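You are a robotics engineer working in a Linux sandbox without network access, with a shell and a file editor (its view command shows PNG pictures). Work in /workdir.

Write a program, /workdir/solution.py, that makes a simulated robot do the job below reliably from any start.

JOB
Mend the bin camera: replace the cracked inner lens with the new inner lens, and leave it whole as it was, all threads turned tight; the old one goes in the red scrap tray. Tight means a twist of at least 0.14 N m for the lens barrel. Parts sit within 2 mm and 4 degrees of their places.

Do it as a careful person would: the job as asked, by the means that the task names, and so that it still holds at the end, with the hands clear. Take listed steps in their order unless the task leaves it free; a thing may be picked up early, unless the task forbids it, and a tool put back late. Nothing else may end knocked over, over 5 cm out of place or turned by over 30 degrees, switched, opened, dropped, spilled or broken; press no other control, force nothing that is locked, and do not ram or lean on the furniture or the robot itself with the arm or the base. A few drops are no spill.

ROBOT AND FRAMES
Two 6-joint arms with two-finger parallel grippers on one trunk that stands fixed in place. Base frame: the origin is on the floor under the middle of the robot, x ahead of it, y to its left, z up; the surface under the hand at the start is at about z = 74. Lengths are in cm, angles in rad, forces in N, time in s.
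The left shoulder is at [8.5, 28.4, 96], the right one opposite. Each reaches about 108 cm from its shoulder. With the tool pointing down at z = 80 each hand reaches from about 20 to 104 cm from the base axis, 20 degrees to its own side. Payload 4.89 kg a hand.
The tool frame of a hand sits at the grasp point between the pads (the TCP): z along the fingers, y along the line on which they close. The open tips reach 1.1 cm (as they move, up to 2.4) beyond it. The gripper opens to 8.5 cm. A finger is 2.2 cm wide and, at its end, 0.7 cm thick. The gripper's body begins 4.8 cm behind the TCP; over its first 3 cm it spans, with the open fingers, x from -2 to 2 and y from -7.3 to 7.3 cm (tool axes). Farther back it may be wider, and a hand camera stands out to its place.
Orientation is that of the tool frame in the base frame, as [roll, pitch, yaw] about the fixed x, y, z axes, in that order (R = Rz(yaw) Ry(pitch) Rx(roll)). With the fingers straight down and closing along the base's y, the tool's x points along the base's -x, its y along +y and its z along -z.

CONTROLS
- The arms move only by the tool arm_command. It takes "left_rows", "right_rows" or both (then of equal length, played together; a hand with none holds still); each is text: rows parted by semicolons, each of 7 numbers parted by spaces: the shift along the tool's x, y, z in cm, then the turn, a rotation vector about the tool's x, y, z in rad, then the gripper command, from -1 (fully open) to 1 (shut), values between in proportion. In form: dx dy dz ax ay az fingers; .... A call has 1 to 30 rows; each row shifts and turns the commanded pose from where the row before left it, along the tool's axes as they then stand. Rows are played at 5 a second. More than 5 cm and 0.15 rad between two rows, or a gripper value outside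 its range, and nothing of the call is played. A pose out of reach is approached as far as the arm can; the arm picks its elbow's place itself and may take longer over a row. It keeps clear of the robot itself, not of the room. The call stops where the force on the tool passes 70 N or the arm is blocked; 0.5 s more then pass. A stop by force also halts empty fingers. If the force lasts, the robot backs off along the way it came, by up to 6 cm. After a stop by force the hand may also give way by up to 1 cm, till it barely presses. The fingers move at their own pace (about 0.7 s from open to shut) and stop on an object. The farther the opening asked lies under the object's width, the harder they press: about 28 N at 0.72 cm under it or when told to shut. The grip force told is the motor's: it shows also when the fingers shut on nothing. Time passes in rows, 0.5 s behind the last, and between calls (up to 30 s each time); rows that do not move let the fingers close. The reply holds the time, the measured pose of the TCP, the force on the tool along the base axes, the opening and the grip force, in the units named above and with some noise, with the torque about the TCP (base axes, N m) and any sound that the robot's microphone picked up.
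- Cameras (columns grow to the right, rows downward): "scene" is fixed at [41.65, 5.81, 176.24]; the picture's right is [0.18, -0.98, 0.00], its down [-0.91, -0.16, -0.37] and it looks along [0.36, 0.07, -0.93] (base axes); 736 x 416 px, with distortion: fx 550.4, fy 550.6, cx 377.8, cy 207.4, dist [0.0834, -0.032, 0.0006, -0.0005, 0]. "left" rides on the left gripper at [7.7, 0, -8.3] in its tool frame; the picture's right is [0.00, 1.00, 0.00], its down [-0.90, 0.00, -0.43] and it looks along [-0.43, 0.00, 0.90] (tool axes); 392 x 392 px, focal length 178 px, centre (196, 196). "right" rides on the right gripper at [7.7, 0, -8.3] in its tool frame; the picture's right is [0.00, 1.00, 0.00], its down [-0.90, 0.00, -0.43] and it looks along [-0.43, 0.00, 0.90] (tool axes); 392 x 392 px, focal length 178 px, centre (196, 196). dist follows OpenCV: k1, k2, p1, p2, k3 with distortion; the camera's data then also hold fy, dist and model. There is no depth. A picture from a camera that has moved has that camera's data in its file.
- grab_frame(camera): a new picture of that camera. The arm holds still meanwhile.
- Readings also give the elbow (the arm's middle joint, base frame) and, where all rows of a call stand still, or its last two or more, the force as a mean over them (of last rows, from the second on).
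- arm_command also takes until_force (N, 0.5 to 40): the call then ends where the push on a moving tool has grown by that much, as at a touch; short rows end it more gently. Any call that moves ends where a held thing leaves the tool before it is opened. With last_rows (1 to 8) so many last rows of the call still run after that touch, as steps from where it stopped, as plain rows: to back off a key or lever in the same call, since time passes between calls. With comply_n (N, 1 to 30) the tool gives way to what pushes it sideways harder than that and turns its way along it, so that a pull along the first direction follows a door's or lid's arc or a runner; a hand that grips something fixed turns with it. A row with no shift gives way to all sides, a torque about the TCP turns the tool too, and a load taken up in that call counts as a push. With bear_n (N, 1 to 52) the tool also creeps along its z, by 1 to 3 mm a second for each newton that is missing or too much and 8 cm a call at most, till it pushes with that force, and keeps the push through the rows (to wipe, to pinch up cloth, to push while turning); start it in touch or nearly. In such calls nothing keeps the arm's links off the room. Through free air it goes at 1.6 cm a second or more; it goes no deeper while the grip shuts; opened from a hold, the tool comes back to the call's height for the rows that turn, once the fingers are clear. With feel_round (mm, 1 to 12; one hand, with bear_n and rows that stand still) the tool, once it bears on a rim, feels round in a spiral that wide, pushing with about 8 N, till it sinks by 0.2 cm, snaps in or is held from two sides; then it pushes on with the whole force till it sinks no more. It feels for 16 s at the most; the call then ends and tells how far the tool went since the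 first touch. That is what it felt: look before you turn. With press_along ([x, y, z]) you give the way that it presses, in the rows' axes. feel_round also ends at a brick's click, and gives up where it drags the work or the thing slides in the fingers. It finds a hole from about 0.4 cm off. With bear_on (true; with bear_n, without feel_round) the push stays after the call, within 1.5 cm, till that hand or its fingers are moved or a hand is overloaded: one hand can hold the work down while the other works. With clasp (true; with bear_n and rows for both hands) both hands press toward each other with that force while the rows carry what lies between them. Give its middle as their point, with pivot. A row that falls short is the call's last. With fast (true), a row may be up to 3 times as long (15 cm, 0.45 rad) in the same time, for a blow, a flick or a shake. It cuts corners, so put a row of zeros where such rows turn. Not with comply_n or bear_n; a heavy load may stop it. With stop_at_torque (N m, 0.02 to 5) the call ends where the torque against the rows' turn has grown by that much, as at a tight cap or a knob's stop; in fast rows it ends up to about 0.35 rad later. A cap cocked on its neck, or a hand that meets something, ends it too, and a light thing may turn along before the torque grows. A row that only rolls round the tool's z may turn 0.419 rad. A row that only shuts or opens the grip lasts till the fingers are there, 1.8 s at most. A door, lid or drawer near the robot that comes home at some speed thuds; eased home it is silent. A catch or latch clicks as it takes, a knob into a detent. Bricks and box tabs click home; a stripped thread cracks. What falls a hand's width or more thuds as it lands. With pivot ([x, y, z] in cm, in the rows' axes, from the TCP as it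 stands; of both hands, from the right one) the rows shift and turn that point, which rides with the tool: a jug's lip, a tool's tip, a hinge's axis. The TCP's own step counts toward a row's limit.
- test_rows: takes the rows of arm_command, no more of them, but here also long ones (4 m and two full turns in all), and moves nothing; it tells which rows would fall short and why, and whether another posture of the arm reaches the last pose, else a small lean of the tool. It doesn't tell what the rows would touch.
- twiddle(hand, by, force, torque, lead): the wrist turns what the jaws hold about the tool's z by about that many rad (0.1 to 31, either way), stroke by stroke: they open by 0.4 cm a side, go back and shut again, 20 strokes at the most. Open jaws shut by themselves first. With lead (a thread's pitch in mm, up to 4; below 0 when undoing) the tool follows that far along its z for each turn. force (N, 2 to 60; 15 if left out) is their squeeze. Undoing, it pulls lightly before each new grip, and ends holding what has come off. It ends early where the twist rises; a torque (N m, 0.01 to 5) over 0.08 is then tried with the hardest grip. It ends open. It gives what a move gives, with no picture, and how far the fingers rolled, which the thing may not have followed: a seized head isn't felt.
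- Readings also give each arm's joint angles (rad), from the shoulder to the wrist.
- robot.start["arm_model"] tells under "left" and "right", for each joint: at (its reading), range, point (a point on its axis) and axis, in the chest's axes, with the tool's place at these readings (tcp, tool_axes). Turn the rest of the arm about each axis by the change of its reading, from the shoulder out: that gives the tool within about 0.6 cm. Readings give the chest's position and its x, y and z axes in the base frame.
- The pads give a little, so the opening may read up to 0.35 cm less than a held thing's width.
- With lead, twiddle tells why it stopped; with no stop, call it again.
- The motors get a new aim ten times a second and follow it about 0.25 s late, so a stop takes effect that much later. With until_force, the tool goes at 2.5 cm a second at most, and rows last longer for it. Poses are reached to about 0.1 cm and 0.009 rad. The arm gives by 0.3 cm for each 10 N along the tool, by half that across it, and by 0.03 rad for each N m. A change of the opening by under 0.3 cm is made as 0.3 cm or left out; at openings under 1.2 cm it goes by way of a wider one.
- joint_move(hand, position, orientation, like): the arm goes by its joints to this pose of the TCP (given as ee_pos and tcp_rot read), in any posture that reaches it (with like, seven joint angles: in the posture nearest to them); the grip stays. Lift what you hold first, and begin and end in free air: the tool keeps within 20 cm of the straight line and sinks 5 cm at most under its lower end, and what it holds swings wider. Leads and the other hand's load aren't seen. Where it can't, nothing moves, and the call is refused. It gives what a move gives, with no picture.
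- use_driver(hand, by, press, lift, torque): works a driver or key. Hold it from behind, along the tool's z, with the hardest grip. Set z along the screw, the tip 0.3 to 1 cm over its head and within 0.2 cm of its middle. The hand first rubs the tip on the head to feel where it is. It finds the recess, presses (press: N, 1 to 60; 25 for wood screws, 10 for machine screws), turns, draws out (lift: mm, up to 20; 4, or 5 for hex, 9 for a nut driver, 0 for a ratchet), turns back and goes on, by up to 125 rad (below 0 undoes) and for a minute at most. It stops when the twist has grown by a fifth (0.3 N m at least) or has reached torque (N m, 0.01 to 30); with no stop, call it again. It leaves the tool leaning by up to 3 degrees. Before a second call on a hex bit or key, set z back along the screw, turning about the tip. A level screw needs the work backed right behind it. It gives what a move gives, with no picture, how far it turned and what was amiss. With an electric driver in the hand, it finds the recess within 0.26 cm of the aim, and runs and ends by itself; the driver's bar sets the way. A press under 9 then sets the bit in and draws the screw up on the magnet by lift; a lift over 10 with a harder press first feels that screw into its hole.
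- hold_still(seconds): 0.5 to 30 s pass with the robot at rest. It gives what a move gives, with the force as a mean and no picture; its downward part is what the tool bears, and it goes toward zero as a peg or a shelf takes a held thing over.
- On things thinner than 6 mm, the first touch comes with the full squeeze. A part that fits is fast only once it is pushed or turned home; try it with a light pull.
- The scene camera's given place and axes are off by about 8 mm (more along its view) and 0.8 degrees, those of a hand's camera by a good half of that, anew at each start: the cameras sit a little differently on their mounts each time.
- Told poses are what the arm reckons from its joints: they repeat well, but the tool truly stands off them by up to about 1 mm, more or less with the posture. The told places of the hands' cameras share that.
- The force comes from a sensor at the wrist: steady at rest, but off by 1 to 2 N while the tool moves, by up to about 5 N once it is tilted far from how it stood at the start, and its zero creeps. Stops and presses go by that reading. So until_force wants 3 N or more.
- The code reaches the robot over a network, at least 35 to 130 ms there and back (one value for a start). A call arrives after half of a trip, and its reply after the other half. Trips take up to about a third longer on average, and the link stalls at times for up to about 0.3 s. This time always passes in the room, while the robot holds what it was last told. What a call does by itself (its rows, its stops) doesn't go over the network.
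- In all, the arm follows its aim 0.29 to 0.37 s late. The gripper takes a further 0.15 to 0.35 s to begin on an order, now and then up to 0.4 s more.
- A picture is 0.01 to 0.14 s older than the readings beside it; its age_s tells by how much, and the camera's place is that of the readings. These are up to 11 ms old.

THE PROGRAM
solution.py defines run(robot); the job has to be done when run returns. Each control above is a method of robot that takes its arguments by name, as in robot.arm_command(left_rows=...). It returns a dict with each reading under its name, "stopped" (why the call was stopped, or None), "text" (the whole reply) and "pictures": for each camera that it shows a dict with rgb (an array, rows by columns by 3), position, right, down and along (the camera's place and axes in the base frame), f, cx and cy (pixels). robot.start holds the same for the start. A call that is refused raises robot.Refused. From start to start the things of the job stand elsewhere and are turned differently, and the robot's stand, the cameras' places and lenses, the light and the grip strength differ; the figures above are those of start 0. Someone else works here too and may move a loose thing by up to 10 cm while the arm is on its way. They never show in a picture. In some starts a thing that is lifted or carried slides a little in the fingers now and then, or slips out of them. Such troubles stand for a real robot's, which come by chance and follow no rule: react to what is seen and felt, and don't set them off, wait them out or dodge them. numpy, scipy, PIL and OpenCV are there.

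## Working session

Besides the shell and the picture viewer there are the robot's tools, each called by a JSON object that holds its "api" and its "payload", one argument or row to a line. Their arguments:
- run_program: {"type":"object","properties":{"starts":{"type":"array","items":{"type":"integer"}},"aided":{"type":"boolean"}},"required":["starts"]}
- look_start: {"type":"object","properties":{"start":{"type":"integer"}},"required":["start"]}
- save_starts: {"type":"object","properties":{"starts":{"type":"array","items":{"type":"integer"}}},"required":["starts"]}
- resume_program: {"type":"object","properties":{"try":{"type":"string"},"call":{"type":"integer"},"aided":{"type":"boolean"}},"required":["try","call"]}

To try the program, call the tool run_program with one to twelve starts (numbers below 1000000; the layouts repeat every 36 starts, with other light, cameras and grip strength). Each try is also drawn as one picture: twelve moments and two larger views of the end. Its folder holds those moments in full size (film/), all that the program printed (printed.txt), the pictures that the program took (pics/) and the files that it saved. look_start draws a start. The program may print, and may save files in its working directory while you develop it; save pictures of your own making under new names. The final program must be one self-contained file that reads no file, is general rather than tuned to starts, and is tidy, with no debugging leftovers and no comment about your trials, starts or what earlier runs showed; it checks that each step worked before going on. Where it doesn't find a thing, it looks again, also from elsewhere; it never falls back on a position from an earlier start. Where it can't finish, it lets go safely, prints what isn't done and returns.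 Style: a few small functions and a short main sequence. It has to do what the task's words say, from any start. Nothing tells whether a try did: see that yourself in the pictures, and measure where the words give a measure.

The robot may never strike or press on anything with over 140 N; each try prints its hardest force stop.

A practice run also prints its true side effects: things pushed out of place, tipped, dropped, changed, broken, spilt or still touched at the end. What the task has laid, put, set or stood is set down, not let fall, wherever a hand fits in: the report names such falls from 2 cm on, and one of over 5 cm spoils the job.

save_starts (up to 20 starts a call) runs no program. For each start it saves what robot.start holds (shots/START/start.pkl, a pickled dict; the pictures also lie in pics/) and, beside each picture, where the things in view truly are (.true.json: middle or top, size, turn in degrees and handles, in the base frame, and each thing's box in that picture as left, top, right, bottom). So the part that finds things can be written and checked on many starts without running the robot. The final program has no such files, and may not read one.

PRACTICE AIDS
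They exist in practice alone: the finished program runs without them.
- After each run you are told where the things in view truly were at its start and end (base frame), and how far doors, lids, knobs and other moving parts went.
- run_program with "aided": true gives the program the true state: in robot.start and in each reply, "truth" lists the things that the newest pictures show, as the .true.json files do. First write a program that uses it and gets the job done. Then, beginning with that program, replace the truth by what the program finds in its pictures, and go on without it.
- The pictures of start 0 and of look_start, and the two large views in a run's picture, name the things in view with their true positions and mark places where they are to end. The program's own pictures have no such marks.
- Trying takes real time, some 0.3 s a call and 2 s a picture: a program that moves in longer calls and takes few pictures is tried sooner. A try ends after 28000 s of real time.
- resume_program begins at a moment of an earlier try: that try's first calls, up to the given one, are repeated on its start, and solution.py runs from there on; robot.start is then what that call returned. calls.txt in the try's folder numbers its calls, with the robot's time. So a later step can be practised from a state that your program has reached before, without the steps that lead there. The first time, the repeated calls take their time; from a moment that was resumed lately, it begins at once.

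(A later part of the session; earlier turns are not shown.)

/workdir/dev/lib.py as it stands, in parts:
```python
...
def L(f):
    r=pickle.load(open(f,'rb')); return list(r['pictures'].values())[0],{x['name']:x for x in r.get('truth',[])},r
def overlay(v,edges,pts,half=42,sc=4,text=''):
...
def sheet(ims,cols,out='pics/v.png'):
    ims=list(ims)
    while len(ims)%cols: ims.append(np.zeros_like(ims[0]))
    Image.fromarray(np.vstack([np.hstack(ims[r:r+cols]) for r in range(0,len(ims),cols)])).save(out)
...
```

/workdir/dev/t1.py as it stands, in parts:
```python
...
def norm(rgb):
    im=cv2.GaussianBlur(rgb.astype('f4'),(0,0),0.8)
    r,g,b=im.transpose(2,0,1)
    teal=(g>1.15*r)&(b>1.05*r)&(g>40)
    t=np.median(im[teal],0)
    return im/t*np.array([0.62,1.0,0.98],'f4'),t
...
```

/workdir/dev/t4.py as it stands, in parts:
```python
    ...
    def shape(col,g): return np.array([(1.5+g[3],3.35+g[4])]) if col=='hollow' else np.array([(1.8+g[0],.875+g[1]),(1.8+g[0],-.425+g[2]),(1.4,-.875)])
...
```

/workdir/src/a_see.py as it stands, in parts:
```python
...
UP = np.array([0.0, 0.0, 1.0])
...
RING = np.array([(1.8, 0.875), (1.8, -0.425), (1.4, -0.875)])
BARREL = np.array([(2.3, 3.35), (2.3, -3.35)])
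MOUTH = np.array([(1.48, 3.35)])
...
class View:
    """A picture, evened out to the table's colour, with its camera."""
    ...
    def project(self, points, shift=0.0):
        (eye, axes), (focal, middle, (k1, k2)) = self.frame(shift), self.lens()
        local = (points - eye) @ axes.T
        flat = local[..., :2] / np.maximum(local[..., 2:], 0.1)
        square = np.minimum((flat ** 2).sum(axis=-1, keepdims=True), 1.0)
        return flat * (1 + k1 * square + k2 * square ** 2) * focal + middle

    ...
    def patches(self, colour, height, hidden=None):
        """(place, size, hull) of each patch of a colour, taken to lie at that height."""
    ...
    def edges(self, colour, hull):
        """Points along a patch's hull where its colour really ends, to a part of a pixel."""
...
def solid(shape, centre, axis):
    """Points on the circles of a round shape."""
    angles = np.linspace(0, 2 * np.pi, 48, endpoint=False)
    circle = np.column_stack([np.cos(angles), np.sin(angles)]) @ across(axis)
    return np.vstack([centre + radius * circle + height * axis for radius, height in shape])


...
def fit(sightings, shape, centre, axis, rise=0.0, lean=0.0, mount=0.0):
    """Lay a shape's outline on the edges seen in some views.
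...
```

```bash
cd /workdir && cat dev/harness.py dev/lib.py build.sh lg.sh; ls runs; nproc
```

```text
# ======== development harness ========
import pickle as _pk, time as _time, functools as _ft, traceback as _tb
np.set_printoptions(precision=2, suppress=True, linewidth=220)
_LOG = open("log.txt", "w"); _S = dict(n=0, depth=0, truth={}, clock=0, job=None, calls=0, tag="")
_NAMES = {"lens barrel": "lens barrel", "cracked lens": "cracked inner lens", "new lens": "inner lens", "iris ring": "iris ring", "outer lens": "outer lens", "light filter": "light filter"}
def _log(*a): print(f"{_S['calls']:4d} {_S['clock']:6.1f}", "  " * _S["depth"], *a, file=_LOG, flush=True)
def _err(p):
    t = _S["truth"].get(_NAMES[p.name])
    if not t or p.centre is None: return "(unseen)"
    c = np.array(t["centre"], float)
    return f"err {p.centre - c} true {c} tilt {t['tilt']} axis {p.axis}" + ("" if p.known else " UNKNOWN")
class _Proxy:
    def __init__(s, r): s.r = r; s.start = r.start; s.Refused = r.Refused; s.state = r.start
    def _t(s, rep):
        _S["calls"] += 1; _S["clock"] = rep.get("clock", _S["clock"])
        if "truth" in rep: _S["truth"] = {x["name"]: x for x in rep["truth"]}
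    def arm_command(s, **k):
        if _HOOK: k = _HOOK(s, k) or k
        rep = s.r.arm_command(**k); s._t(rep); s.state = rep
        side = "left" if "left_rows" in k else "right"
        std = ('clock', 'left_', 'right_', 'chest', 'left joints', 'right joints', 'stopped', 'stops so far')
        ex = [l for l in rep['text'].split('\n') if not l.startswith(std)]
        opt = {a: b for a, b in k.items() if not a.endswith("rows")}
        if rep["stopped"] or ex or opt or np.linalg.norm(rep[side + "_contact_force"]) > 8:
            _log(">", side[0], opt or "", rep[side + "_ee_pos"], "F", rep[side + "_contact_force"], "Mz", rep[side + "_moment"][2], "w", rep[side + "_grip_width"], (rep["stopped"] or "")[:60], ex or "")
        return rep
    def grab_frame(s, camera):
        rep = s.r.grab_frame(camera=camera); s._t(rep); _S["n"] += 1
        job = _S["job"]
        rep["state"] = {k: v for k, v in s.state.items() if k != "pictures"}; rep["side"] = camera
        rep["mount"] = next((h.mount for h in job.hands if h.side == camera), np.zeros(6))
        _pk.dump(rep, open(f"{_S['n']:03d}_{_S['tag']}.pkl", "wb"))
        return rep
    def __getattr__(s, n): return getattr(s.r, n)
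def _wrap(name, quiet=False):
    f = getattr(Job, name)
    @_ft.wraps(f)
    def g(self, *a, **k):
        _S["job"] = self; part = next((x for x in a if isinstance(x, Part)), None)
        args = [x.name if isinstance(x, Part) else x.side if isinstance(x, Hand) else np.round(x, 2) if isinstance(x, (float, np.ndarray)) else x for x in a]
        if not quiet: _log(name, self.hand.side[0], *args)
        _S["depth"] += 1; old = _S["tag"]; _S["tag"] = name + ("-" + part.name.split()[0] if part else "") if name != "recheck" else old
        try: r = f(self, *a, **k)
        except (Mishap, Stuck) as e:
            if not getattr(e, "told", 0): _log("!!", type(e).__name__, e); e.told = 1
            raise
        finally: _S["depth"] -= 1; _S["tag"] = old
        if name == "recheck": _log(f"see#{_S['n']} {part.name} away {r:.2f} miss {_S.get('miss', -1):.2f}", _err(part))
        if name in ("calibrate", "study"): _log(f"= #{_S['n']} miss {_S.get('miss', -1):.2f}", _err(part), np.round(self.hand.mount, 3).tolist() if name == "calibrate" else "")
        if name == "grasp": _log("grasp", r[0], "yaw-b %.2f tilt %.2f" % (r[1] - self.hand.bearing(r[0]), r[2]))
        return r
    setattr(Job, name, g)
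for _n in ("survey calibrate study approach close_on put_down lower_on unscrew lift_barrel scrap seat screw_on free_hand check_stack set_aside withdraw").split():
    if hasattr(Job, _n): _wrap(_n)
for _n in ("recheck", "grasp"): _wrap(_n, True)
_fit = fit
def fit(*a, **k):
    r = _fit(*a, **k); _S["miss"] = r[0]; return r
_HOOK = None
_run = run
def run(robot):
    t = _time.time()
    try: _run(_Proxy(robot))
    except Exception: _log(_tb.format_exc()); print(_tb.format_exc()[-600:])
    _log("END real %.0f" % (_time.time() - t), {n: (x.get("centre", x.get("top")), x.get("tilt")) for n, x in _S["truth"].items()})
import pickle,glob,sys,time,json
for f in ('a_see','b_move','c_bench','d_job'): exec(open(f'/workdir/src/{f}.py').read())
from PIL import Image
np.set_printoptions(precision=2,suppress=True,linewidth=200)
def L(f):
    r=pickle.load(open(f,'rb')); return list(r['pictures'].values())[0],{x['name']:x for x in r.get('truth',[])},r
def overlay(v,edges,pts,half=42,sc=4,text=''):
    c=np.round(edges.mean(0)).astype(int)
    im=np.pad(v.camera['rgb'],((half,half),(half,half),(0,0)))[c[1]:c[1]+2*half,c[0]:c[0]+2*half]
    im=(255*(im/255.)**0.7).astype('u1')
    im=cv2.resize(im,None,fx=sc,fy=sc,interpolation=cv2.INTER_CUBIC)
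    tr=lambda p:((p-c+half+.5)*sc-.5)
    if pts is not None:
        uv=v.project(pts); cv2.polylines(im,[cv2.convexHull(np.round(tr(uv)).astype('i4'))],True,(255,255,255),1)
    for p in tr(edges): cv2.circle(im,tuple(np.round(p).astype(int)),1,(255,255,0),-1)
    cv2.putText(im,text,(3,14),0,0.45,(255,0,255),1)
    return im
def sheet(ims,cols,out='pics/v.png'):
    ims=list(ims)
    while len(ims)%cols: ims.append(np.zeros_like(ims[0]))
    Image.fromarray(np.vstack([np.hstack(ims[r:r+cols]) for r in range(0,len(ims),cols)])).save(out)
class Fake:
    def __init__(s,n): s.start=pickle.load(open(f'/workdir/shots/{n}/start.pkl','rb'))
#!/bin/sh
cd /workdir; cat src/a_see.py src/b_move.py src/c_bench.py src/d_job.py "$@" > solution.py; cd /tmp && python3 -c "import ast;ast.parse(open('/workdir/solution.py').read())"; wc -l /workdir/solution.py
#!/bin/sh
# lg.sh [n-th last run] : compact log
d=$(ls -d /workdir/runs/* | tail -${1:-1} | head -1); echo $d
sed -e 's/stopped in row [0-9]* ([a-z]* hand): //' -e 's/the force on the tool changed.*/TOUCH/' -e "s/{'until_force': \([0-9]*\)}/uf\1/" -e "s/{'stop_at_torque': \([0-9.]*\)}/tq\1/" -e 's/ tilt 0 axis \[0. 0. 1.\]//' -e 's/\[ */[/g' -e 's/\([0-9.]\)  */\1 /g' $d/log.txt | cut -c1-${2:-170}
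004_start0
005_start0
006_start0
007_start0
008_start0
009_start0
010_start0
011_start0
012_start1
012_start2
012_start3
012_start4
012_start6
012_start8
013_start7
014_start1
015_start1
016_start2
017_start0
017_start19
017_start3
017_start32
017_start5
017_start7
2
```

View /workdir/start0/pics/000_scene.png

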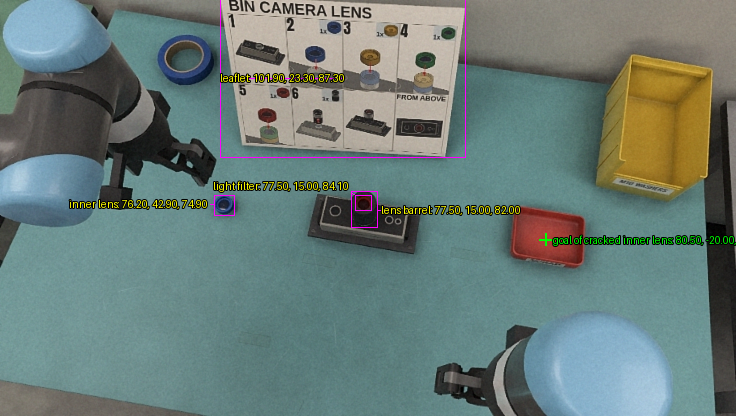

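```bash
cd /workdir && cat dev/view.py; for d in runs/017_*; do echo $d $(ls $d/*.pkl | wc -l); done; ls runs/017_start0 | head -150 | tr '\n' ' '
```

```text
import sys,pickle,numpy as np,cv2
from PIL import Image
def load(f):
    if f.endswith('.pkl'):
        r=pickle.load(open(f,'rb')); return list(r['pictures'].values())[0]['rgb']
    return np.array(Image.open(f).convert('RGB'))
if __name__=='__main__':
    out=sys.argv[1]; cols=int(sys.argv[2]); sc=float(sys.argv[3]); fs=sys.argv[4:]
    crop=None
    if ',' in fs[0]: crop=[int(v) for v in fs[0].split(',')]; fs=fs[1:]
    ims=[load(f) for f in fs]
    if crop: ims=[i[crop[1]:crop[3],crop[0]:crop[2]] for i in ims]
    ims=[cv2.resize(i,None,fx=sc,fy=sc,interpolation=cv2.INTER_CUBIC) for i in ims]
    for i,f in zip(ims,fs): cv2.putText(i,f.split('/')[-1][:-4],(3,14),0,0.5,(255,255,0),1)
    while len(ims)%cols: ims.append(np.zeros_like(ims[0]))
    Image.fromarray(np.vstack([np.hstack(ims[r:r+cols]) for r in range(0,len(ims),cols)])).save(out)
runs/017_start0 247
runs/017_start19 124
runs/017_start3 229
runs/017_start32 5
runs/017_start5 111
runs/017_start7 98
001_survey.pkl 002_calibrate-lens.pkl 003_calibrate-lens.pkl 004_calibrate-lens.pkl 005_calibrate-lens.pkl 006_lift_barrel.pkl 007_check_stack.pkl 008_study-lens.pkl 009_study-lens.pkl 010_study-lens.pkl 011_study-lens.pkl 012_study-lens.pkl 013_approach-lens.pkl 014_study-lens.pkl 015_study-lens.pkl 016_study-lens.pkl 017_study-lens.pkl 018_study-lens.pkl 019_approach-lens.pkl 020_check_stack.pkl 021_study-lens.pkl 022_study-lens.pkl 023_study-lens.pkl 024_study-lens.pkl 025_study-lens.pkl 026_approach-lens.pkl 027_study-lens.pkl 028_study-lens.pkl 029_study-lens.pkl 030_study-lens.pkl 031_study-lens.pkl 032_approach-lens.pkl 033_study-lens.pkl 034_study-lens.pkl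 035_study-lens.pkl 036_study-lens.pkl 037_study-lens.pkl 038_approach-lens.pkl 039_study-lens.pkl 040_study-lens.pkl 041_study-lens.pkl 042_study-lens.pkl 043_study-lens.pkl 044_approach-lens.pkl 045_study-lens.pkl 046_study-lens.pkl 047_study-lens.pkl 048_study-lens.pkl 049_study-lens.pkl 050_approach-lens.pkl 051_study-lens.pkl 052_study-lens.pkl 053_study-lens.pkl 054_study-lens.pkl 055_study-lens.pkl 056_approach-lens.pkl 057_study-lens.pkl 058_study-lens.pkl 059_study-lens.pkl 060_study-lens.pkl 061_study-lens.pkl 062_approach-lens.pkl 063_check_stack.pkl 064_study-lens.pkl 065_study-lens.pkl 066_study-lens.pkl 067_study-lens.pkl 068_study-lens.pkl 069_approach-lens.pkl 070_study-lens.pkl 071_study-lens.pkl 072_study-lens.pkl 073_study-lens.pkl 074_study-lens.pkl 075_approach-lens.pkl 076_study-lens.pkl 077_study-lens.pkl 078_study-lens.pkl 079_study-lens.pkl 080_study-lens.pkl 081_approach-lens.pkl 082_study-lens.pkl 083_study-lens.pkl 084_study-lens.pkl 085_study-lens.pkl 086_study-lens.pkl 087_approach-lens.pkl 088_study-lens.pkl 089_study-lens.pkl 090_study-lens.pkl 091_study-lens.pkl 092_study-lens.pkl 093_approach-lens.pkl 094_study-lens.pkl 095_study-lens.pkl 096_study-lens.pkl 097_study-lens.pkl 098_study-lens.pkl 099_approach-lens.pkl 100_check_stack.pkl 101_study-lens.pkl 102_study-lens.pkl 103_study-lens.pkl 104_study-lens.pkl 105_study-lens.pkl 106_approach-lens.pkl 107_study-lens.pkl 108_study-lens.pkl 109_study-lens.pkl 110_study-lens.pkl 111_study-lens.pkl 112_approach-lens.pkl 113_study-lens.pkl 114_study-lens.pkl 115_study-lens.pkl 116_study-lens.pkl 117_study-lens.pkl 118_approach-lens.pkl 119_study-lens.pkl 120_study-lens.pkl 121_study-lens.pkl 122_study-lens.pkl 123_study-lens.pkl 124_approach-lens.pkl 125_study-lens.pkl 126_study-lens.pkl 127_study-lens.pkl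 128_study-lens.pkl 129_study-lens.pkl 130_approach-lens.pkl 131_study-lens.pkl 132_study-lens.pkl 133_study-lens.pkl 134_study-lens.pkl 135_study-lens.pkl 136_approach-lens.pkl 137_check_stack.pkl 138_study-lens.pkl 139_study-lens.pkl 140_study-lens.pkl 141_study-lens.pkl 142_study-lens.pkl 143_approach-lens.pkl 144_study-lens.pkl 145_study-lens.pkl 146_study-lens.pkl 147_study-lens.pkl 148_study-lens.pkl 149_approach-lens.pkl 150_study-lens.pkl 
```

```bash
cd /workdir && cat > dev/crops.py <<'EOF'
import sys; sys.path.insert(0,'dev')
from lib import *
def crop(f,name,half=45,sc=3,gamma=0.6):
    p,t,r=L(f); v=View(p,r.get('mount',np.zeros(6)))
    if name not in t: return np.zeros((2*half*sc,2*half*sc,3),'u1')
    c=np.round(v.project(np.array(t[name]['centre'],float)[None])[0]).astype(int)
    c=np.clip(c,0,p['rgb'].shape[1::-1])
    im=np.pad(p['rgb'],((half,half),(half,half),(0,0)))[c[1]:c[1]+2*half,c[0]:c[0]+2*half]
    im=(255*(im/255.)**gamma).astype('u1'); im=cv2.resize(im,None,fx=sc,fy=sc,interpolation=cv2.INTER_CUBIC)
    cv2.putText(im,f"{f.split('/')[-2][4:]} #{f.split('/')[-1][:3]} t{t[name]['tilt']} z{t[name]['centre'][2]}",(3,14),0,0.45,(255,255,0),1)
    return im
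if __name__=='__main__':
    name=sys.argv[1]; run=sys.argv[2]
    sheet([crop(glob.glob(f'runs/{run}/{int(n):03d}_*.pkl')[0],name) for n in sys.argv[3:]],5)
EOF
python3 - <<'EOF'
import sys; sys.path.insert(0,'dev')
from lib import *
for run in ('017_start0','017_start3'):
    last=None
    for f in sorted(glob.glob(f'runs/{run}/*.pkl')):
        p,t,r=L(f)
        if 'lens barrel' in t:
            b=t['lens barrel']; s=(b['tilt'],tuple(np.round(b['centre'],0)))
            if s!=last: print(run,f.split('/')[-1],b['centre'],b['tilt'],b['yaw'] if 'yaw' in b else b.keys())
            last=s
print(b)
EOF
```

```text
017_start0 001_survey.pkl [77.5, 15.0, 82.0] 0 -90.0
017_start0 006_lift_barrel.pkl [77.5, 15.0, 90.3] 0 121.0
017_start0 007_check_stack.pkl [64.7, 15.0, 77.4] 0 2.0
017_start0 014_study-lens.pkl [58.1, 14.9, 76.3] 90 -49.0
017_start0 020_check_stack.pkl [57.6, 14.3, 76.3] 90 -63.0
017_start0 027_study-lens.pkl [59.2, 16.0, 77.4] 180 -94.0
017_start3 001_survey.pkl [72.5, 10.0, 82.0] 0 -90.0
017_start3 006_lift_barrel.pkl [72.5, 10.0, 90.4] 0 121.0
017_start3 007_put_down-lens.pkl [60.0, 9.0, 77.4] 0 -23.0
017_start3 057_lift_barrel.pkl [60.0, 9.0, 84.8] 0 -23.0
017_start3 058_lower_on-lens.pkl [72.5, 9.9, 92.3] 0 121.0
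017_start3 059_screw_on.pkl [72.5, 10.0, 82.0] 0 126.0
017_start3 061_lift_barrel.pkl [72.5, 9.9, 90.4] 0 -24.0
017_start3 062_study-lens.pkl [60.6, 10.9, 77.4] 0 -167.0
017_start3 070_lift_barrel.pkl [60.5, 10.9, 84.9] 0 -167.0
017_start3 071_lower_on-lens.pkl [72.5, 9.9, 92.3] 0 -25.0
017_start3 072_screw_on.pkl [72.5, 10.0, 82.0] 0 -20.0
017_start3 074_lift_barrel.pkl [72.5, 10.0, 90.4] 0 -169.0
017_start3 075_put_down-lens.pkl [60.0, 10.0, 77.4] 0 46.0
017_start3 079_lift_barrel.pkl [60.0, 9.9, 84.9] 0 46.0
017_start3 080_lower_on-lens.pkl [72.5, 10.0, 91.7] 0 -173.0
017_start3 081_check_stack.pkl [60.0, 10.0, 77.4] 0 113.0
017_start3 090_lift_barrel.pkl [60.0, 10.0, 84.9] 0 113.0
017_start3 091_lower_on-lens.pkl [72.5, 9.9, 92.4] 0 -105.0
017_start3 092_screw_on.pkl [72.5, 10.0, 82.0] 0 -98.0
017_start3 094_lift_barrel.pkl [72.4, 10.0, 90.4] 0 112.0
017_start3 095_check_stack.pkl [59.8, 10.8, 77.4] 0 -13.0
017_start3 102_study-lens.pkl [52.5, 9.8, 76.3] 90 -57.0
017_start3 108_study-lens.pkl [52.8, 8.2, 77.4] 180 152.0
017_start3 120_study-lens.pkl [52.9, 9.2, 76.3] 90 123.0
{'name': 'lens barrel', 'centre': [52.9, 9.2, 76.3], 'size': [4.6, 4.6, 6.7], 'yaw': 123.0, 'tilt': 90, 'foot_top_z': [73.3, 79.3]}
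```

```bash
cd /workdir && python3 dev/crops.py "lens barrel" 017_start0 8 9 10 11 12 14 15 16 17 18 27 28 29 30 31 21 22 23 24 25
```

```text
(no output)
```

View /workdir/pics/v.png

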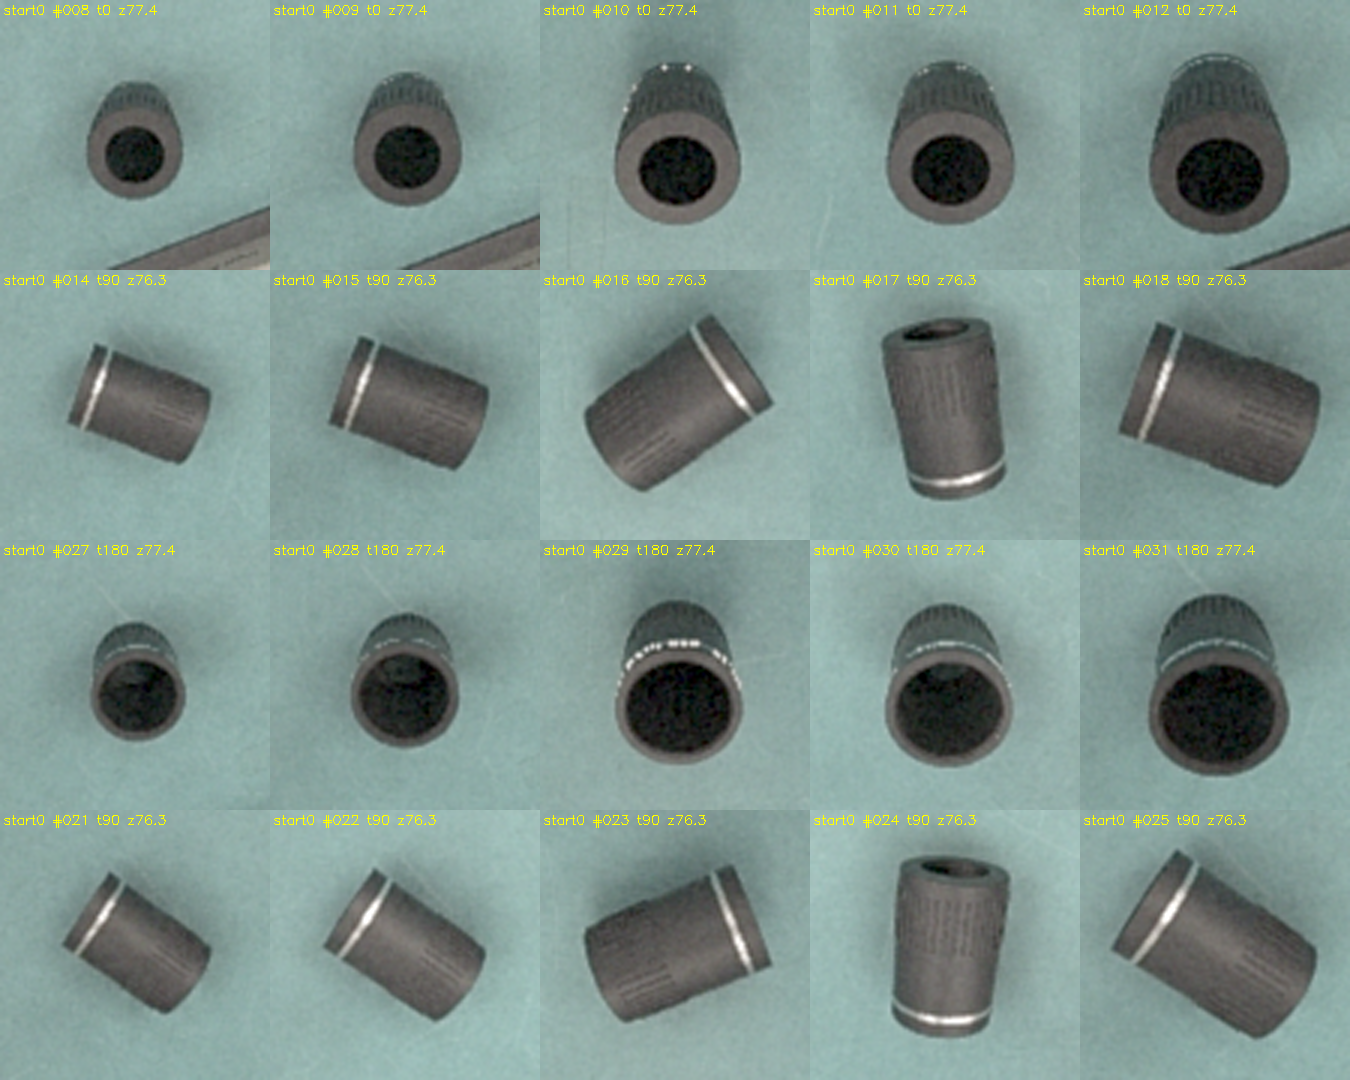

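```bash
cd /workdir && python3 - <<'EOF'
import sys; sys.path.insert(0,'dev')
from lib import *
for run in sorted(glob.glob('runs/01[3-7]*')):
    last={}
    for f in sorted(glob.glob(f'{run}/*.pkl')):
        try: p,t,r=L(f)
        except Exception as e: continue
        for n in ("light filter","outer lens","iris ring","cracked inner lens","inner lens"):
            if n in t:
                b=t[n]; s=(round(b['tilt']/5),tuple(np.round(b['centre'],0)))
                if s!=last.get(n) and (b['tilt']>3 or last.get(n,(0,))[0]): print(run[5:],f.split('/')[-1],n,b['centre'],b['tilt'],b['yaw'])
                last[n]=s
EOF
```

```text
015_start1 015_check_stack.pkl light filter [90.6, 5.8, 75.7] 56 -108.0
017_start7 057_study-light.pkl light filter [59.4, 11.5, 75.8] 90 -156.0
017_start7 063_study-light.pkl light filter [58.7, 12.8, 74.9] 0 -40.0
```

```bash
cd /workdir && sed -i 's/half=45,sc=3/half=30,sc=4/' dev/crops.py && python3 dev/crops.py "light filter" 017_start7 51 52 53 54 55 57 58 59 60 61 63 64 65 66 67 && sed -n '/^ *[0-9]* *[0-9.]* *seat l light/,$p' runs/017_start7/log.txt | cut -c1-170 | head -60
```

```text
(no output)
```

View /workdir/pics/v.png

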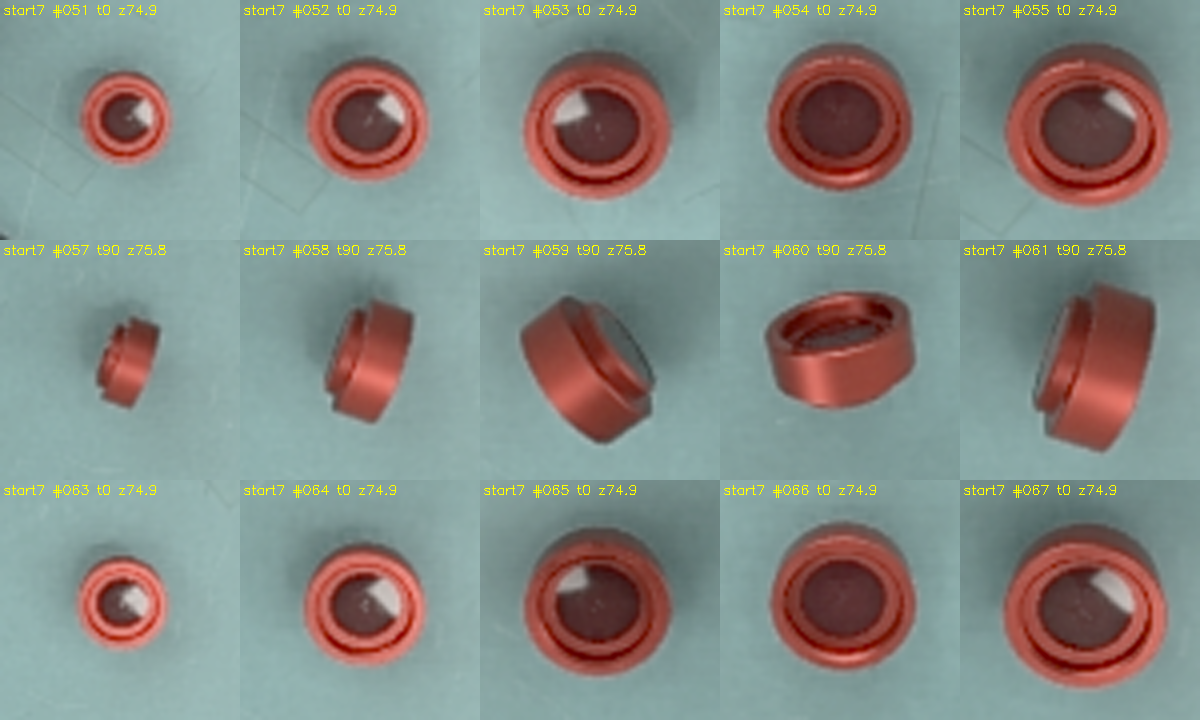

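```bash
cd /workdir && cat > dev/ringset.py <<'EOF'
import sys; sys.path.insert(0,'dev')
from lib import *
COL={"light filter":"red","outer lens":"green","iris ring":"yellow","cracked inner lens":"blue","inner lens":"blue"}
TAG={"light":"light filter","outer":"outer lens","iris":"iris ring","cracked":"cracked inner lens","new":"inner lens"}
def items(pattern):
    for f in sorted(glob.glob(pattern)):
        tag=f[:-4].split('-')[-1]
        if tag not in TAG: continue
        p,t,r=L(f); n=TAG[tag]
        if n not in t or r['side']=='scene': continue
        v=View(p,r['mount']); c=np.array(t[n]['centre'],float)
        if abs(c[2]-74.9)<0.06: c[2]=74.875
        uv=v.project(c[None])[0]
        best=None
        for place,size,hull in v.patches(COL[n],c[2]):
            d=np.linalg.norm(place-c)
            if 2.5<size<6 and d<1.5 and (best is None or d<best[0]): best=d,hull
        if best: yield f,n,v,c,t[n],best[1]
if __name__=='__main__':
    ims=[]
    for run in ('016_start2','017_start3','017_start5','017_start7','017_start19'):
        seen=set()
        for f,n,v,c,t,hull in items(f'runs/{run}/*put_down*.pkl'):
            if n in seen: continue
            seen.add(n)
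            ims.append(overlay(v,v.edges(COL[n],hull),solid(RING,c,UP),36,4,f[9:24]))
    sheet(ims[:20],5)
EOF
python3 dev/ringset.py
```

```text
(no output)
```

View /workdir/pics/v.png

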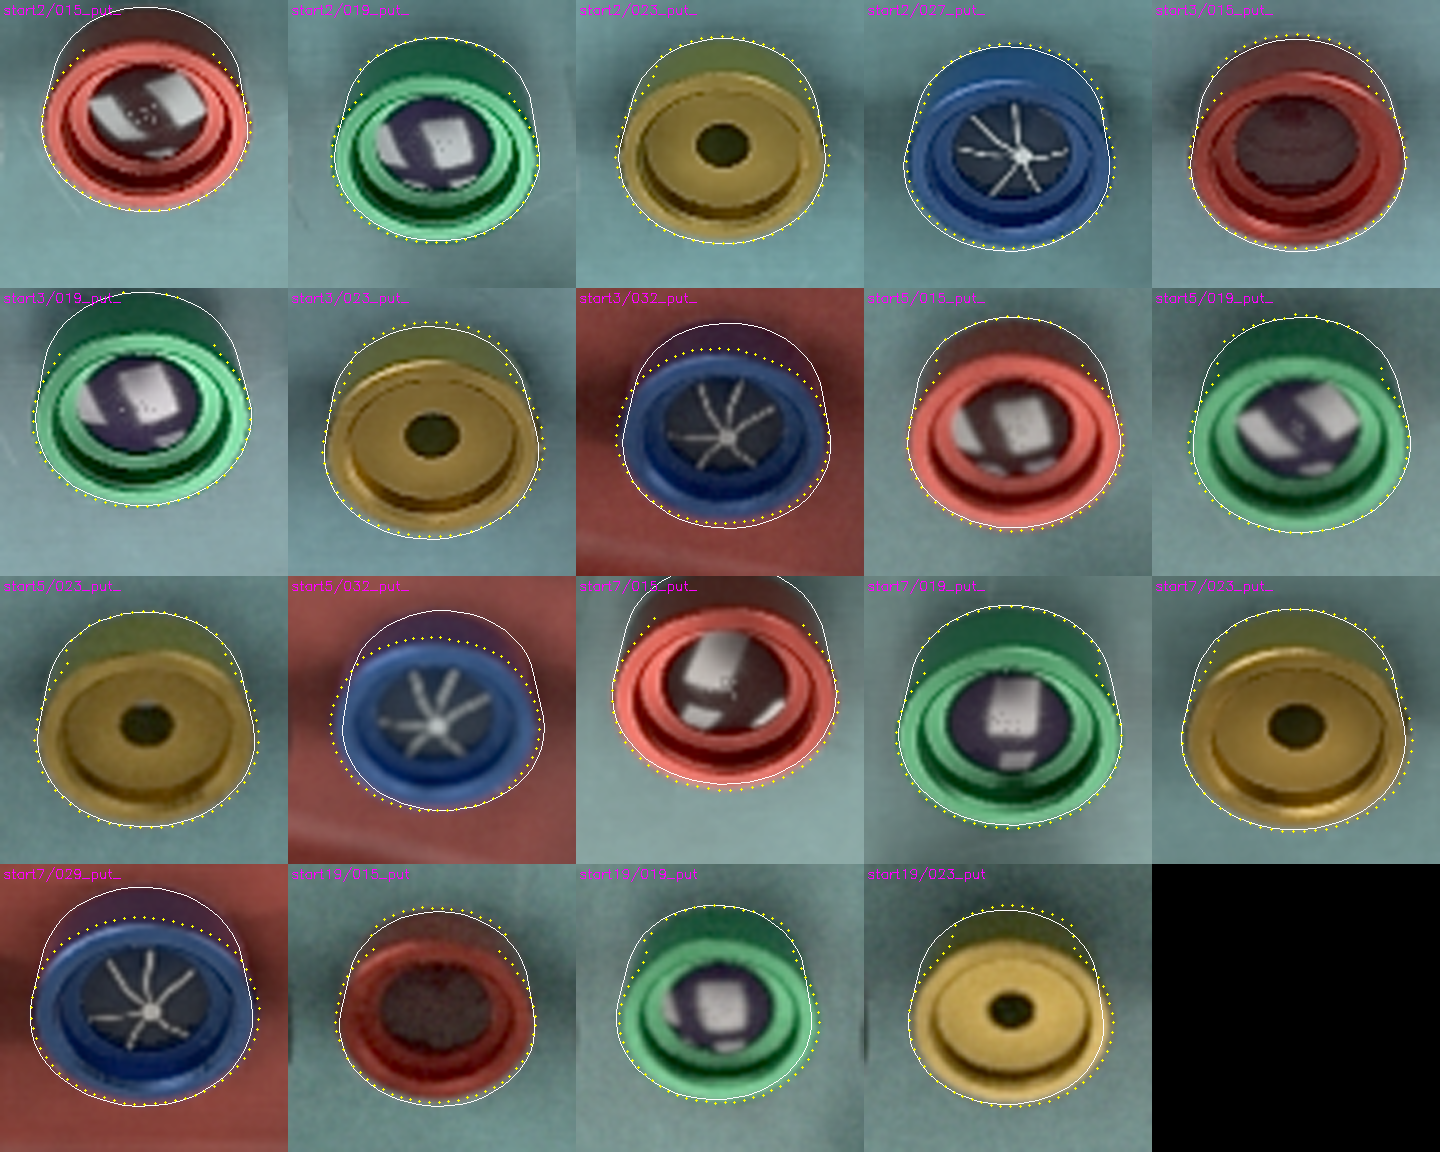

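```bash
cd /workdir && cat > dev/barset.py <<'EOF'
import sys; sys.path.insert(0,'dev')
from lib import *
def one(run,n):
    f=glob.glob(f'runs/{run}/{n:03d}_*.pkl')[0]
    p,t,r=L(f); v=View(p,r['mount']); b=t['lens barrel']; c=np.array(b['centre'],float)
    if abs(c[2]-77.4)<.06: c[2]=77.35
    best=None
    for place,size,hull in v.patches('black',c[2]):
        d=np.linalg.norm(place-c)
        if 3<size<12 and d<3 and (best is None or d<best[0]): best=d,hull
    return v,c,b,best[1]
if __name__=='__main__':
    ims=[]
    for run,ns in (('017_start0',(9,10,11,12)),('017_start0',(15,16,17,18)),('017_start0',(28,29,30,31)),('017_start3',(103,104,105,106))):
        S=[one(run,n) for n in ns]; sg=[(v,v.edges('black',h)) for v,c,b,h in S]
        c=S[0][1]
        ax=[UP] if S[0][2]['tilt']!=90 else [np.array([np.cos(a),np.sin(a),0]) for a in (0,1,2)]
        m,cc,a,_=min((fit(sg,BARREL,c,a,3.,.4) for a in ax),key=lambda e:e[0])
        print(m,cc-c,a)
        for v,e in sg: ims.append(overlay(v,e,solid(BARREL,cc,a),45,4))
    sheet(ims,4)
EOF
python3 dev/barset.py
```

```text
0.49945285745483237 [-0.03 -0.01  0.11] [ 0.01 -0.    1.  ]
1.0111597395778158 [0.06 0.09 0.09] [ 0.76  0.65 -0.01]
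0.4732056228330855 [-0.06 -0.03  0.17] [ 0.01 -0.01  1.  ]
1.0720482527666308 [ 0.09  0.07 -0.11] [0.84 0.54 0.01]
```

View /workdir/pics/v.png

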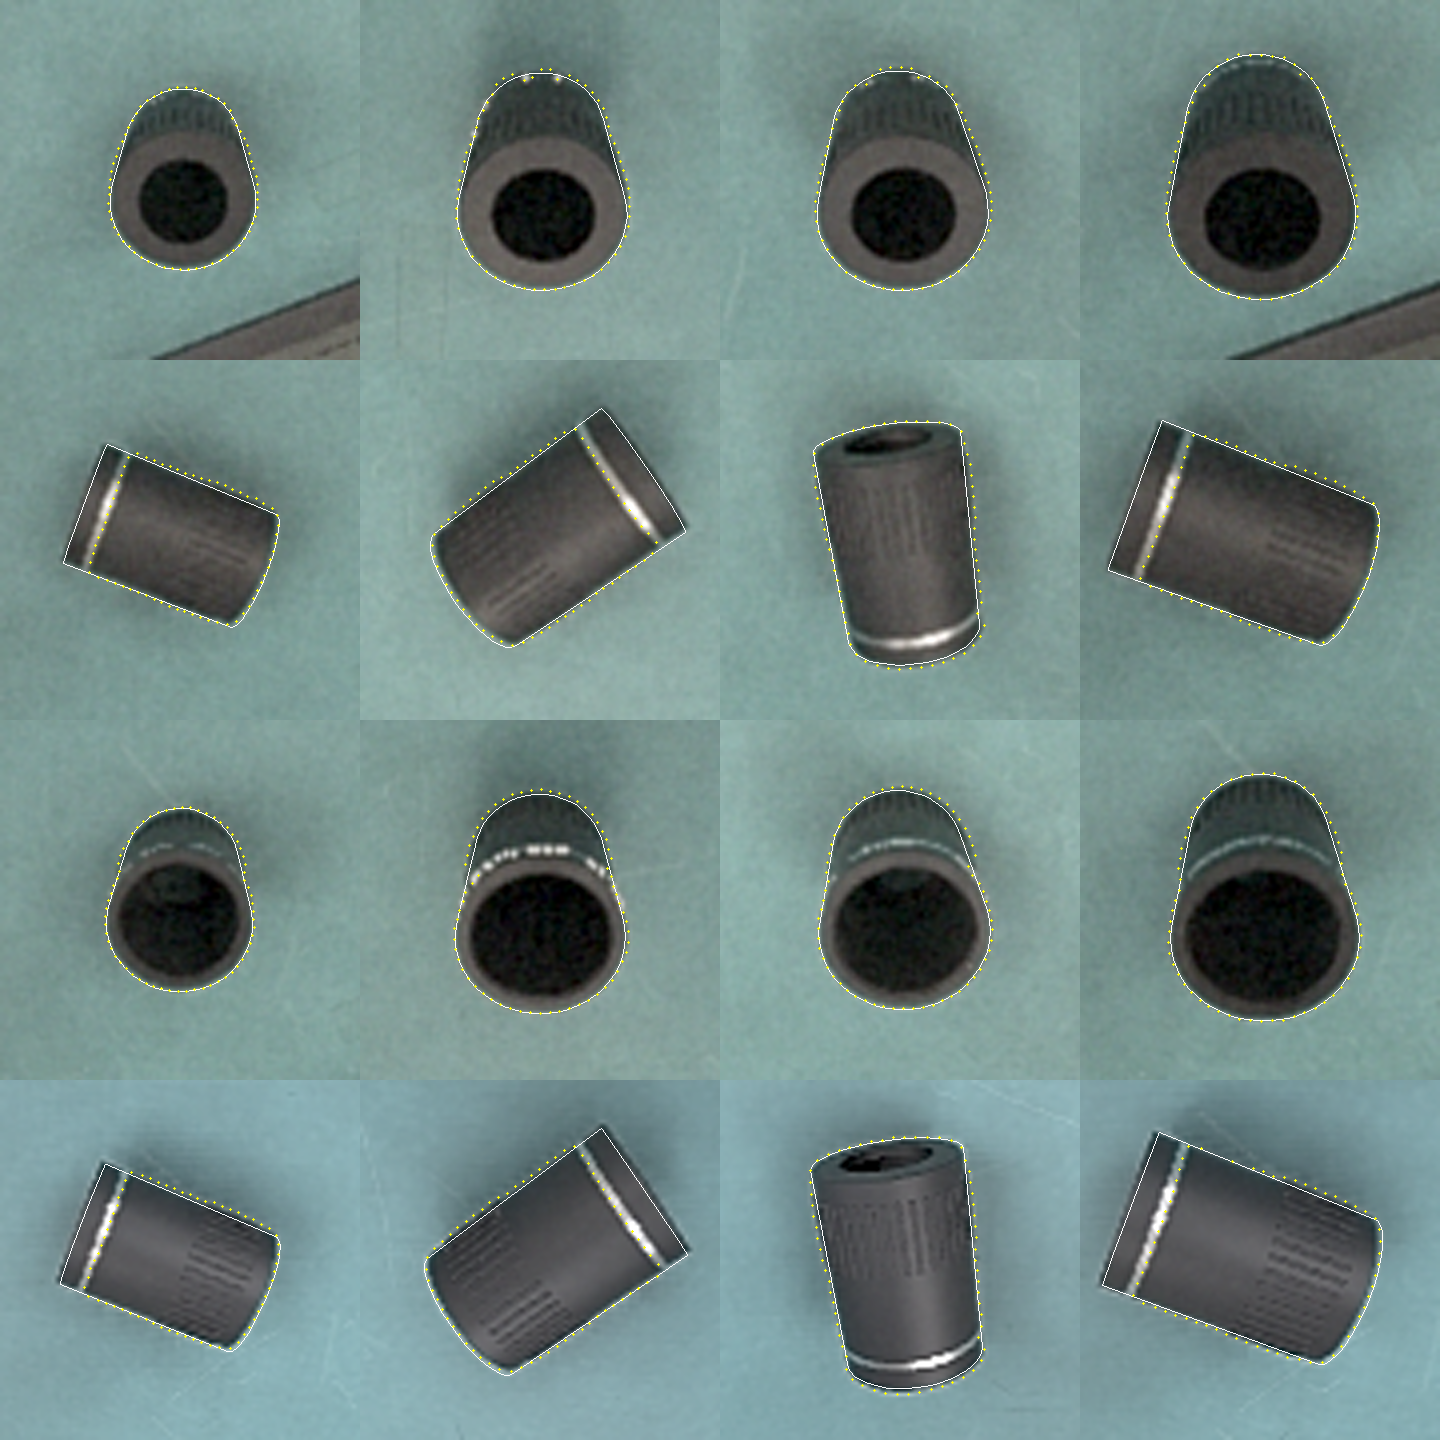

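```bash
cd /workdir && lg(){ sed -e 's/stopped in row [0-9]* ([a-z]* hand): //' -e 's/the force on the tool changed.*/TOUCH/' -e "s/{'until_force': \([0-9]*\)}/uf\1/" -e "s/{'stop_at_torque': \([0-9.]*\)}/tq\1/" -e 's/ tilt 0 axis \[0. 0. 1.\]//' -e 's/\[ */[/g' -e 's/\([0-9.]\)  */\1 /g' runs/$1/log.txt | cut -c1-150; }; lg 017_start19 | sed -n '/scrap/,$p' | head -22; echo; lg 017_start32 | head -32
```

```text
 125 242.4 scrap l
 125 242.4 approach l cracked lens right
 127 251.5 calibrate r cracked lens
 137 276.7 !! Mishap the views of the cracked lens do not agree
 137 276.7 free_hand r
 139 279.5 check_stack r
 144 293.8 see#28 cracked lens away 0.04 miss 0.63 err [-0. 0.03 0. ] true [77.5 5. 80.2]
 144 293.8 scrap l
 144 293.8 approach l cracked lens right
 146 302.4 calibrate r cracked lens
 156 327.6 !! Mishap the views of the cracked lens do not agree
 156 327.6 free_hand r
 158 330.3 check_stack r
 163 344.8 see#33 cracked lens away 0.02 miss 0.69 err [0. 0.01 0. ] true [77.5 5. 80.2]
 163 344.8 scrap l
 163 344.8 approach l cracked lens right
 165 353.3 calibrate r cracked lens
 175 378.5 !! Mishap the views of the cracked lens do not agree
 175 378.5 free_hand r
 177 381.3 check_stack r
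 182 395.8 see#38 cracked lens away 0.03 miss 0.59 err [-0.03 -0. 0. ] true [77.5 5. 80.2]
 182 395.8 scrap l

   0 0.0 survey l
   3 6.4 calibrate l lens barrel
  15 30.4 = #5 miss 0.32 err [-0.51 0.05 0. ] true [72.5 15. 82. ] [0.008, 0.084, -0.42, 0.016, -0.003, -0.001]
  15 30.4 unscrew l
  18 40.4 > l uf5 [71.98, 15.04, 84.1] F [-0.8, 0.8, -0.5] Mz 0.02 w 7.44 
  20 50.1 > l tq0.5 [72.7, 15.17, 84.23] F [24.7, -1.5, -0.1] Mz 0.01 w 4.44 
  21 53.3 > l tq0.5 [72.36, 15.24, 84.24] F [12.2, 2.5, -0.6] Mz 0.0 w 4.44 
  22 54.4 > l  [72.36, 15.24, 84.25] F [13.3, 3.6, -0.3] Mz 0.03 w 4.44 
  27 66.3 > l tq0.25 [72.36, 15.29, 84.29] F [13.5, 3.9, -0.2] Mz 0.0 w 4.44 
  28 67.5 > l  [72.35, 15.3, 84.29] F [7.3, 4.3, 2.5] Mz 0.0 w 4.44 
  33 80.0 > l tq0.25 [72.35, 15.28, 84.45] F [12.9, 4.3, 1.8] Mz 0.0 w 4.44 
  34 81.1 > l  [72.34, 15.28, 84.44] F [12.3, 5.0, 2.1] Mz 0.02 w 4.44 
  39 93.1 > l tq0.25 [72.34, 15.26, 84.46] F [13.3, 3.0, 0.0] Mz -0.02 w 4.44 
  40 94.2 > l  [72.34, 15.27, 84.45] F [7.7, 3.5, 4.3] Mz 0.02 w 4.44 
  44 102.3 > l  [72.06, 14.86, 84.43] F [4.5, -8.1, -0.5] Mz -0.08 w 4.51 
  45 105.7 > l tq0.25 [72.38, 15.25, 84.51] F [12.3, 3.7, -0.2] Mz -0.01 w 4.44 
  46 106.3 > l uf5 [72.39, 15.25, 84.51] F [0.4, 0.6, -0.9] Mz 0.0 w 4.44 TOUCH
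  52 118.7 > l tq0.25 [72.33, 15.0, 84.64] F [9.2, -2.7, 0.9] Mz -0.09 w 4.44 
  53 120.6 > l uf5 [72.33, 15.02, 84.64] F [0.8, 0.4, -0.9] Mz 0.0 w 4.44 TOUCH
  59 133.5 > l tq0.25 [72.3, 15.11, 84.61] F [7.7, 1.7, -0.6] Mz 0.0 w 4.44 
  60 135.4 > l uf5 [72.21, 15.13, 84.73] F [2.8, 1.0, -1.2] Mz -0.01 w 4.44 TOUCH
  66 148.2 > l tq0.25 [72.3, 15.0, 84.69] F [8.9, -2.7, 0.5] Mz -0.09 w 4.44 
  67 150.0 > l uf5 [72.31, 15.0, 84.69] F [0.5, 0.6, -1.4] Mz 0.0 w 4.44 TOUCH
  73 162.7 > l tq0.25 [72.26, 15.14, 84.69] F [7.2, 1.0, 2.3] Mz 0.0 w 4.44 
  74 164.9 > l uf5 [72.22, 15.14, 84.84] F [2.9, 1.4, -1.1] Mz 0.01 w 4.44 TOUCH
  80 177.7 > l tq0.25 [72.34, 14.98, 84.68] F [8.8, -3.2, -0.3] Mz -0.01 w 4.44 
  81 179.8 > l uf5 [72.28, 15.07, 84.79] F [3.5, 1.2, -1.9] Mz 0.01 w 4.49 TOUCH
  85 187.4 !! Stuck the barrel does not come off
  85 187.4 withdraw l
  85 187.4 free_hand l
  89 199.4 END real 240 {'inner lens': ([59.6, 34.1, 74.9], 0), 'light filter': ([72.4, 14.9, 84.1], 0), 'lens barrel': ([72.5, 15.0, 82.4], 0), 'red 
```

```bash
cd /workdir && cat > dev/cal.py <<'EOF'
import sys; sys.path.insert(0,'dev')
from lib import *
ims=[]
for run in ('017_start32','017_start3','017_start19','017_start7','017_start5'):
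    sg=[]
    for f in sorted(glob.glob(f'runs/{run}/00[2-5]_*.pkl')):
        p,t,r=L(f); v=View(p); c=np.array(t['lens barrel']['centre'],float)
        h=min(((np.linalg.norm(pl-c-3.35*UP),hull) for pl,s,hull in v.patches('red',85.35) if 2<s<4),key=lambda e:e[0],default=None)
        if h is None: print('none',f); continue
        sg.append((v,v.edges('red',h[1])))
    m,cc,a,mount=fit(sg,MOUTH,c,UP,mount=1.)
    print(run,m,cc-c,mount)
    for v,e in sg:
        v.mount=mount; ims.append(overlay(v,e,solid(MOUTH,cc,UP),45,3,run))
sheet(ims,4)
EOF
python3 dev/cal.py
```

```text
017_start32 0.36168414922692155 [ 0.01 -0.    0.  ] [ 0.15  0.63 -0.4   0.01 -0.   -0.  ]
017_start3 0.3058875330886277 [-0.01 -0.04  0.  ] [-0.38 -0.17 -0.18  0.01 -0.   -0.  ]
017_start19 0.3421037644498899 [ 0.02 -0.02  0.  ] [ 0.29 -0.02 -1.23  0.   -0.   -0.  ]
017_start7 0.3276104932647403 [-0.02  0.1   0.  ] [ 0.05 -0.09  0.19  0.01  0.01  0.  ]
017_start5 0.26592007150846775 [-0.    0.02  0.  ] [-0.2  -0.18 -0.04 -0.    0.    0.  ]
```

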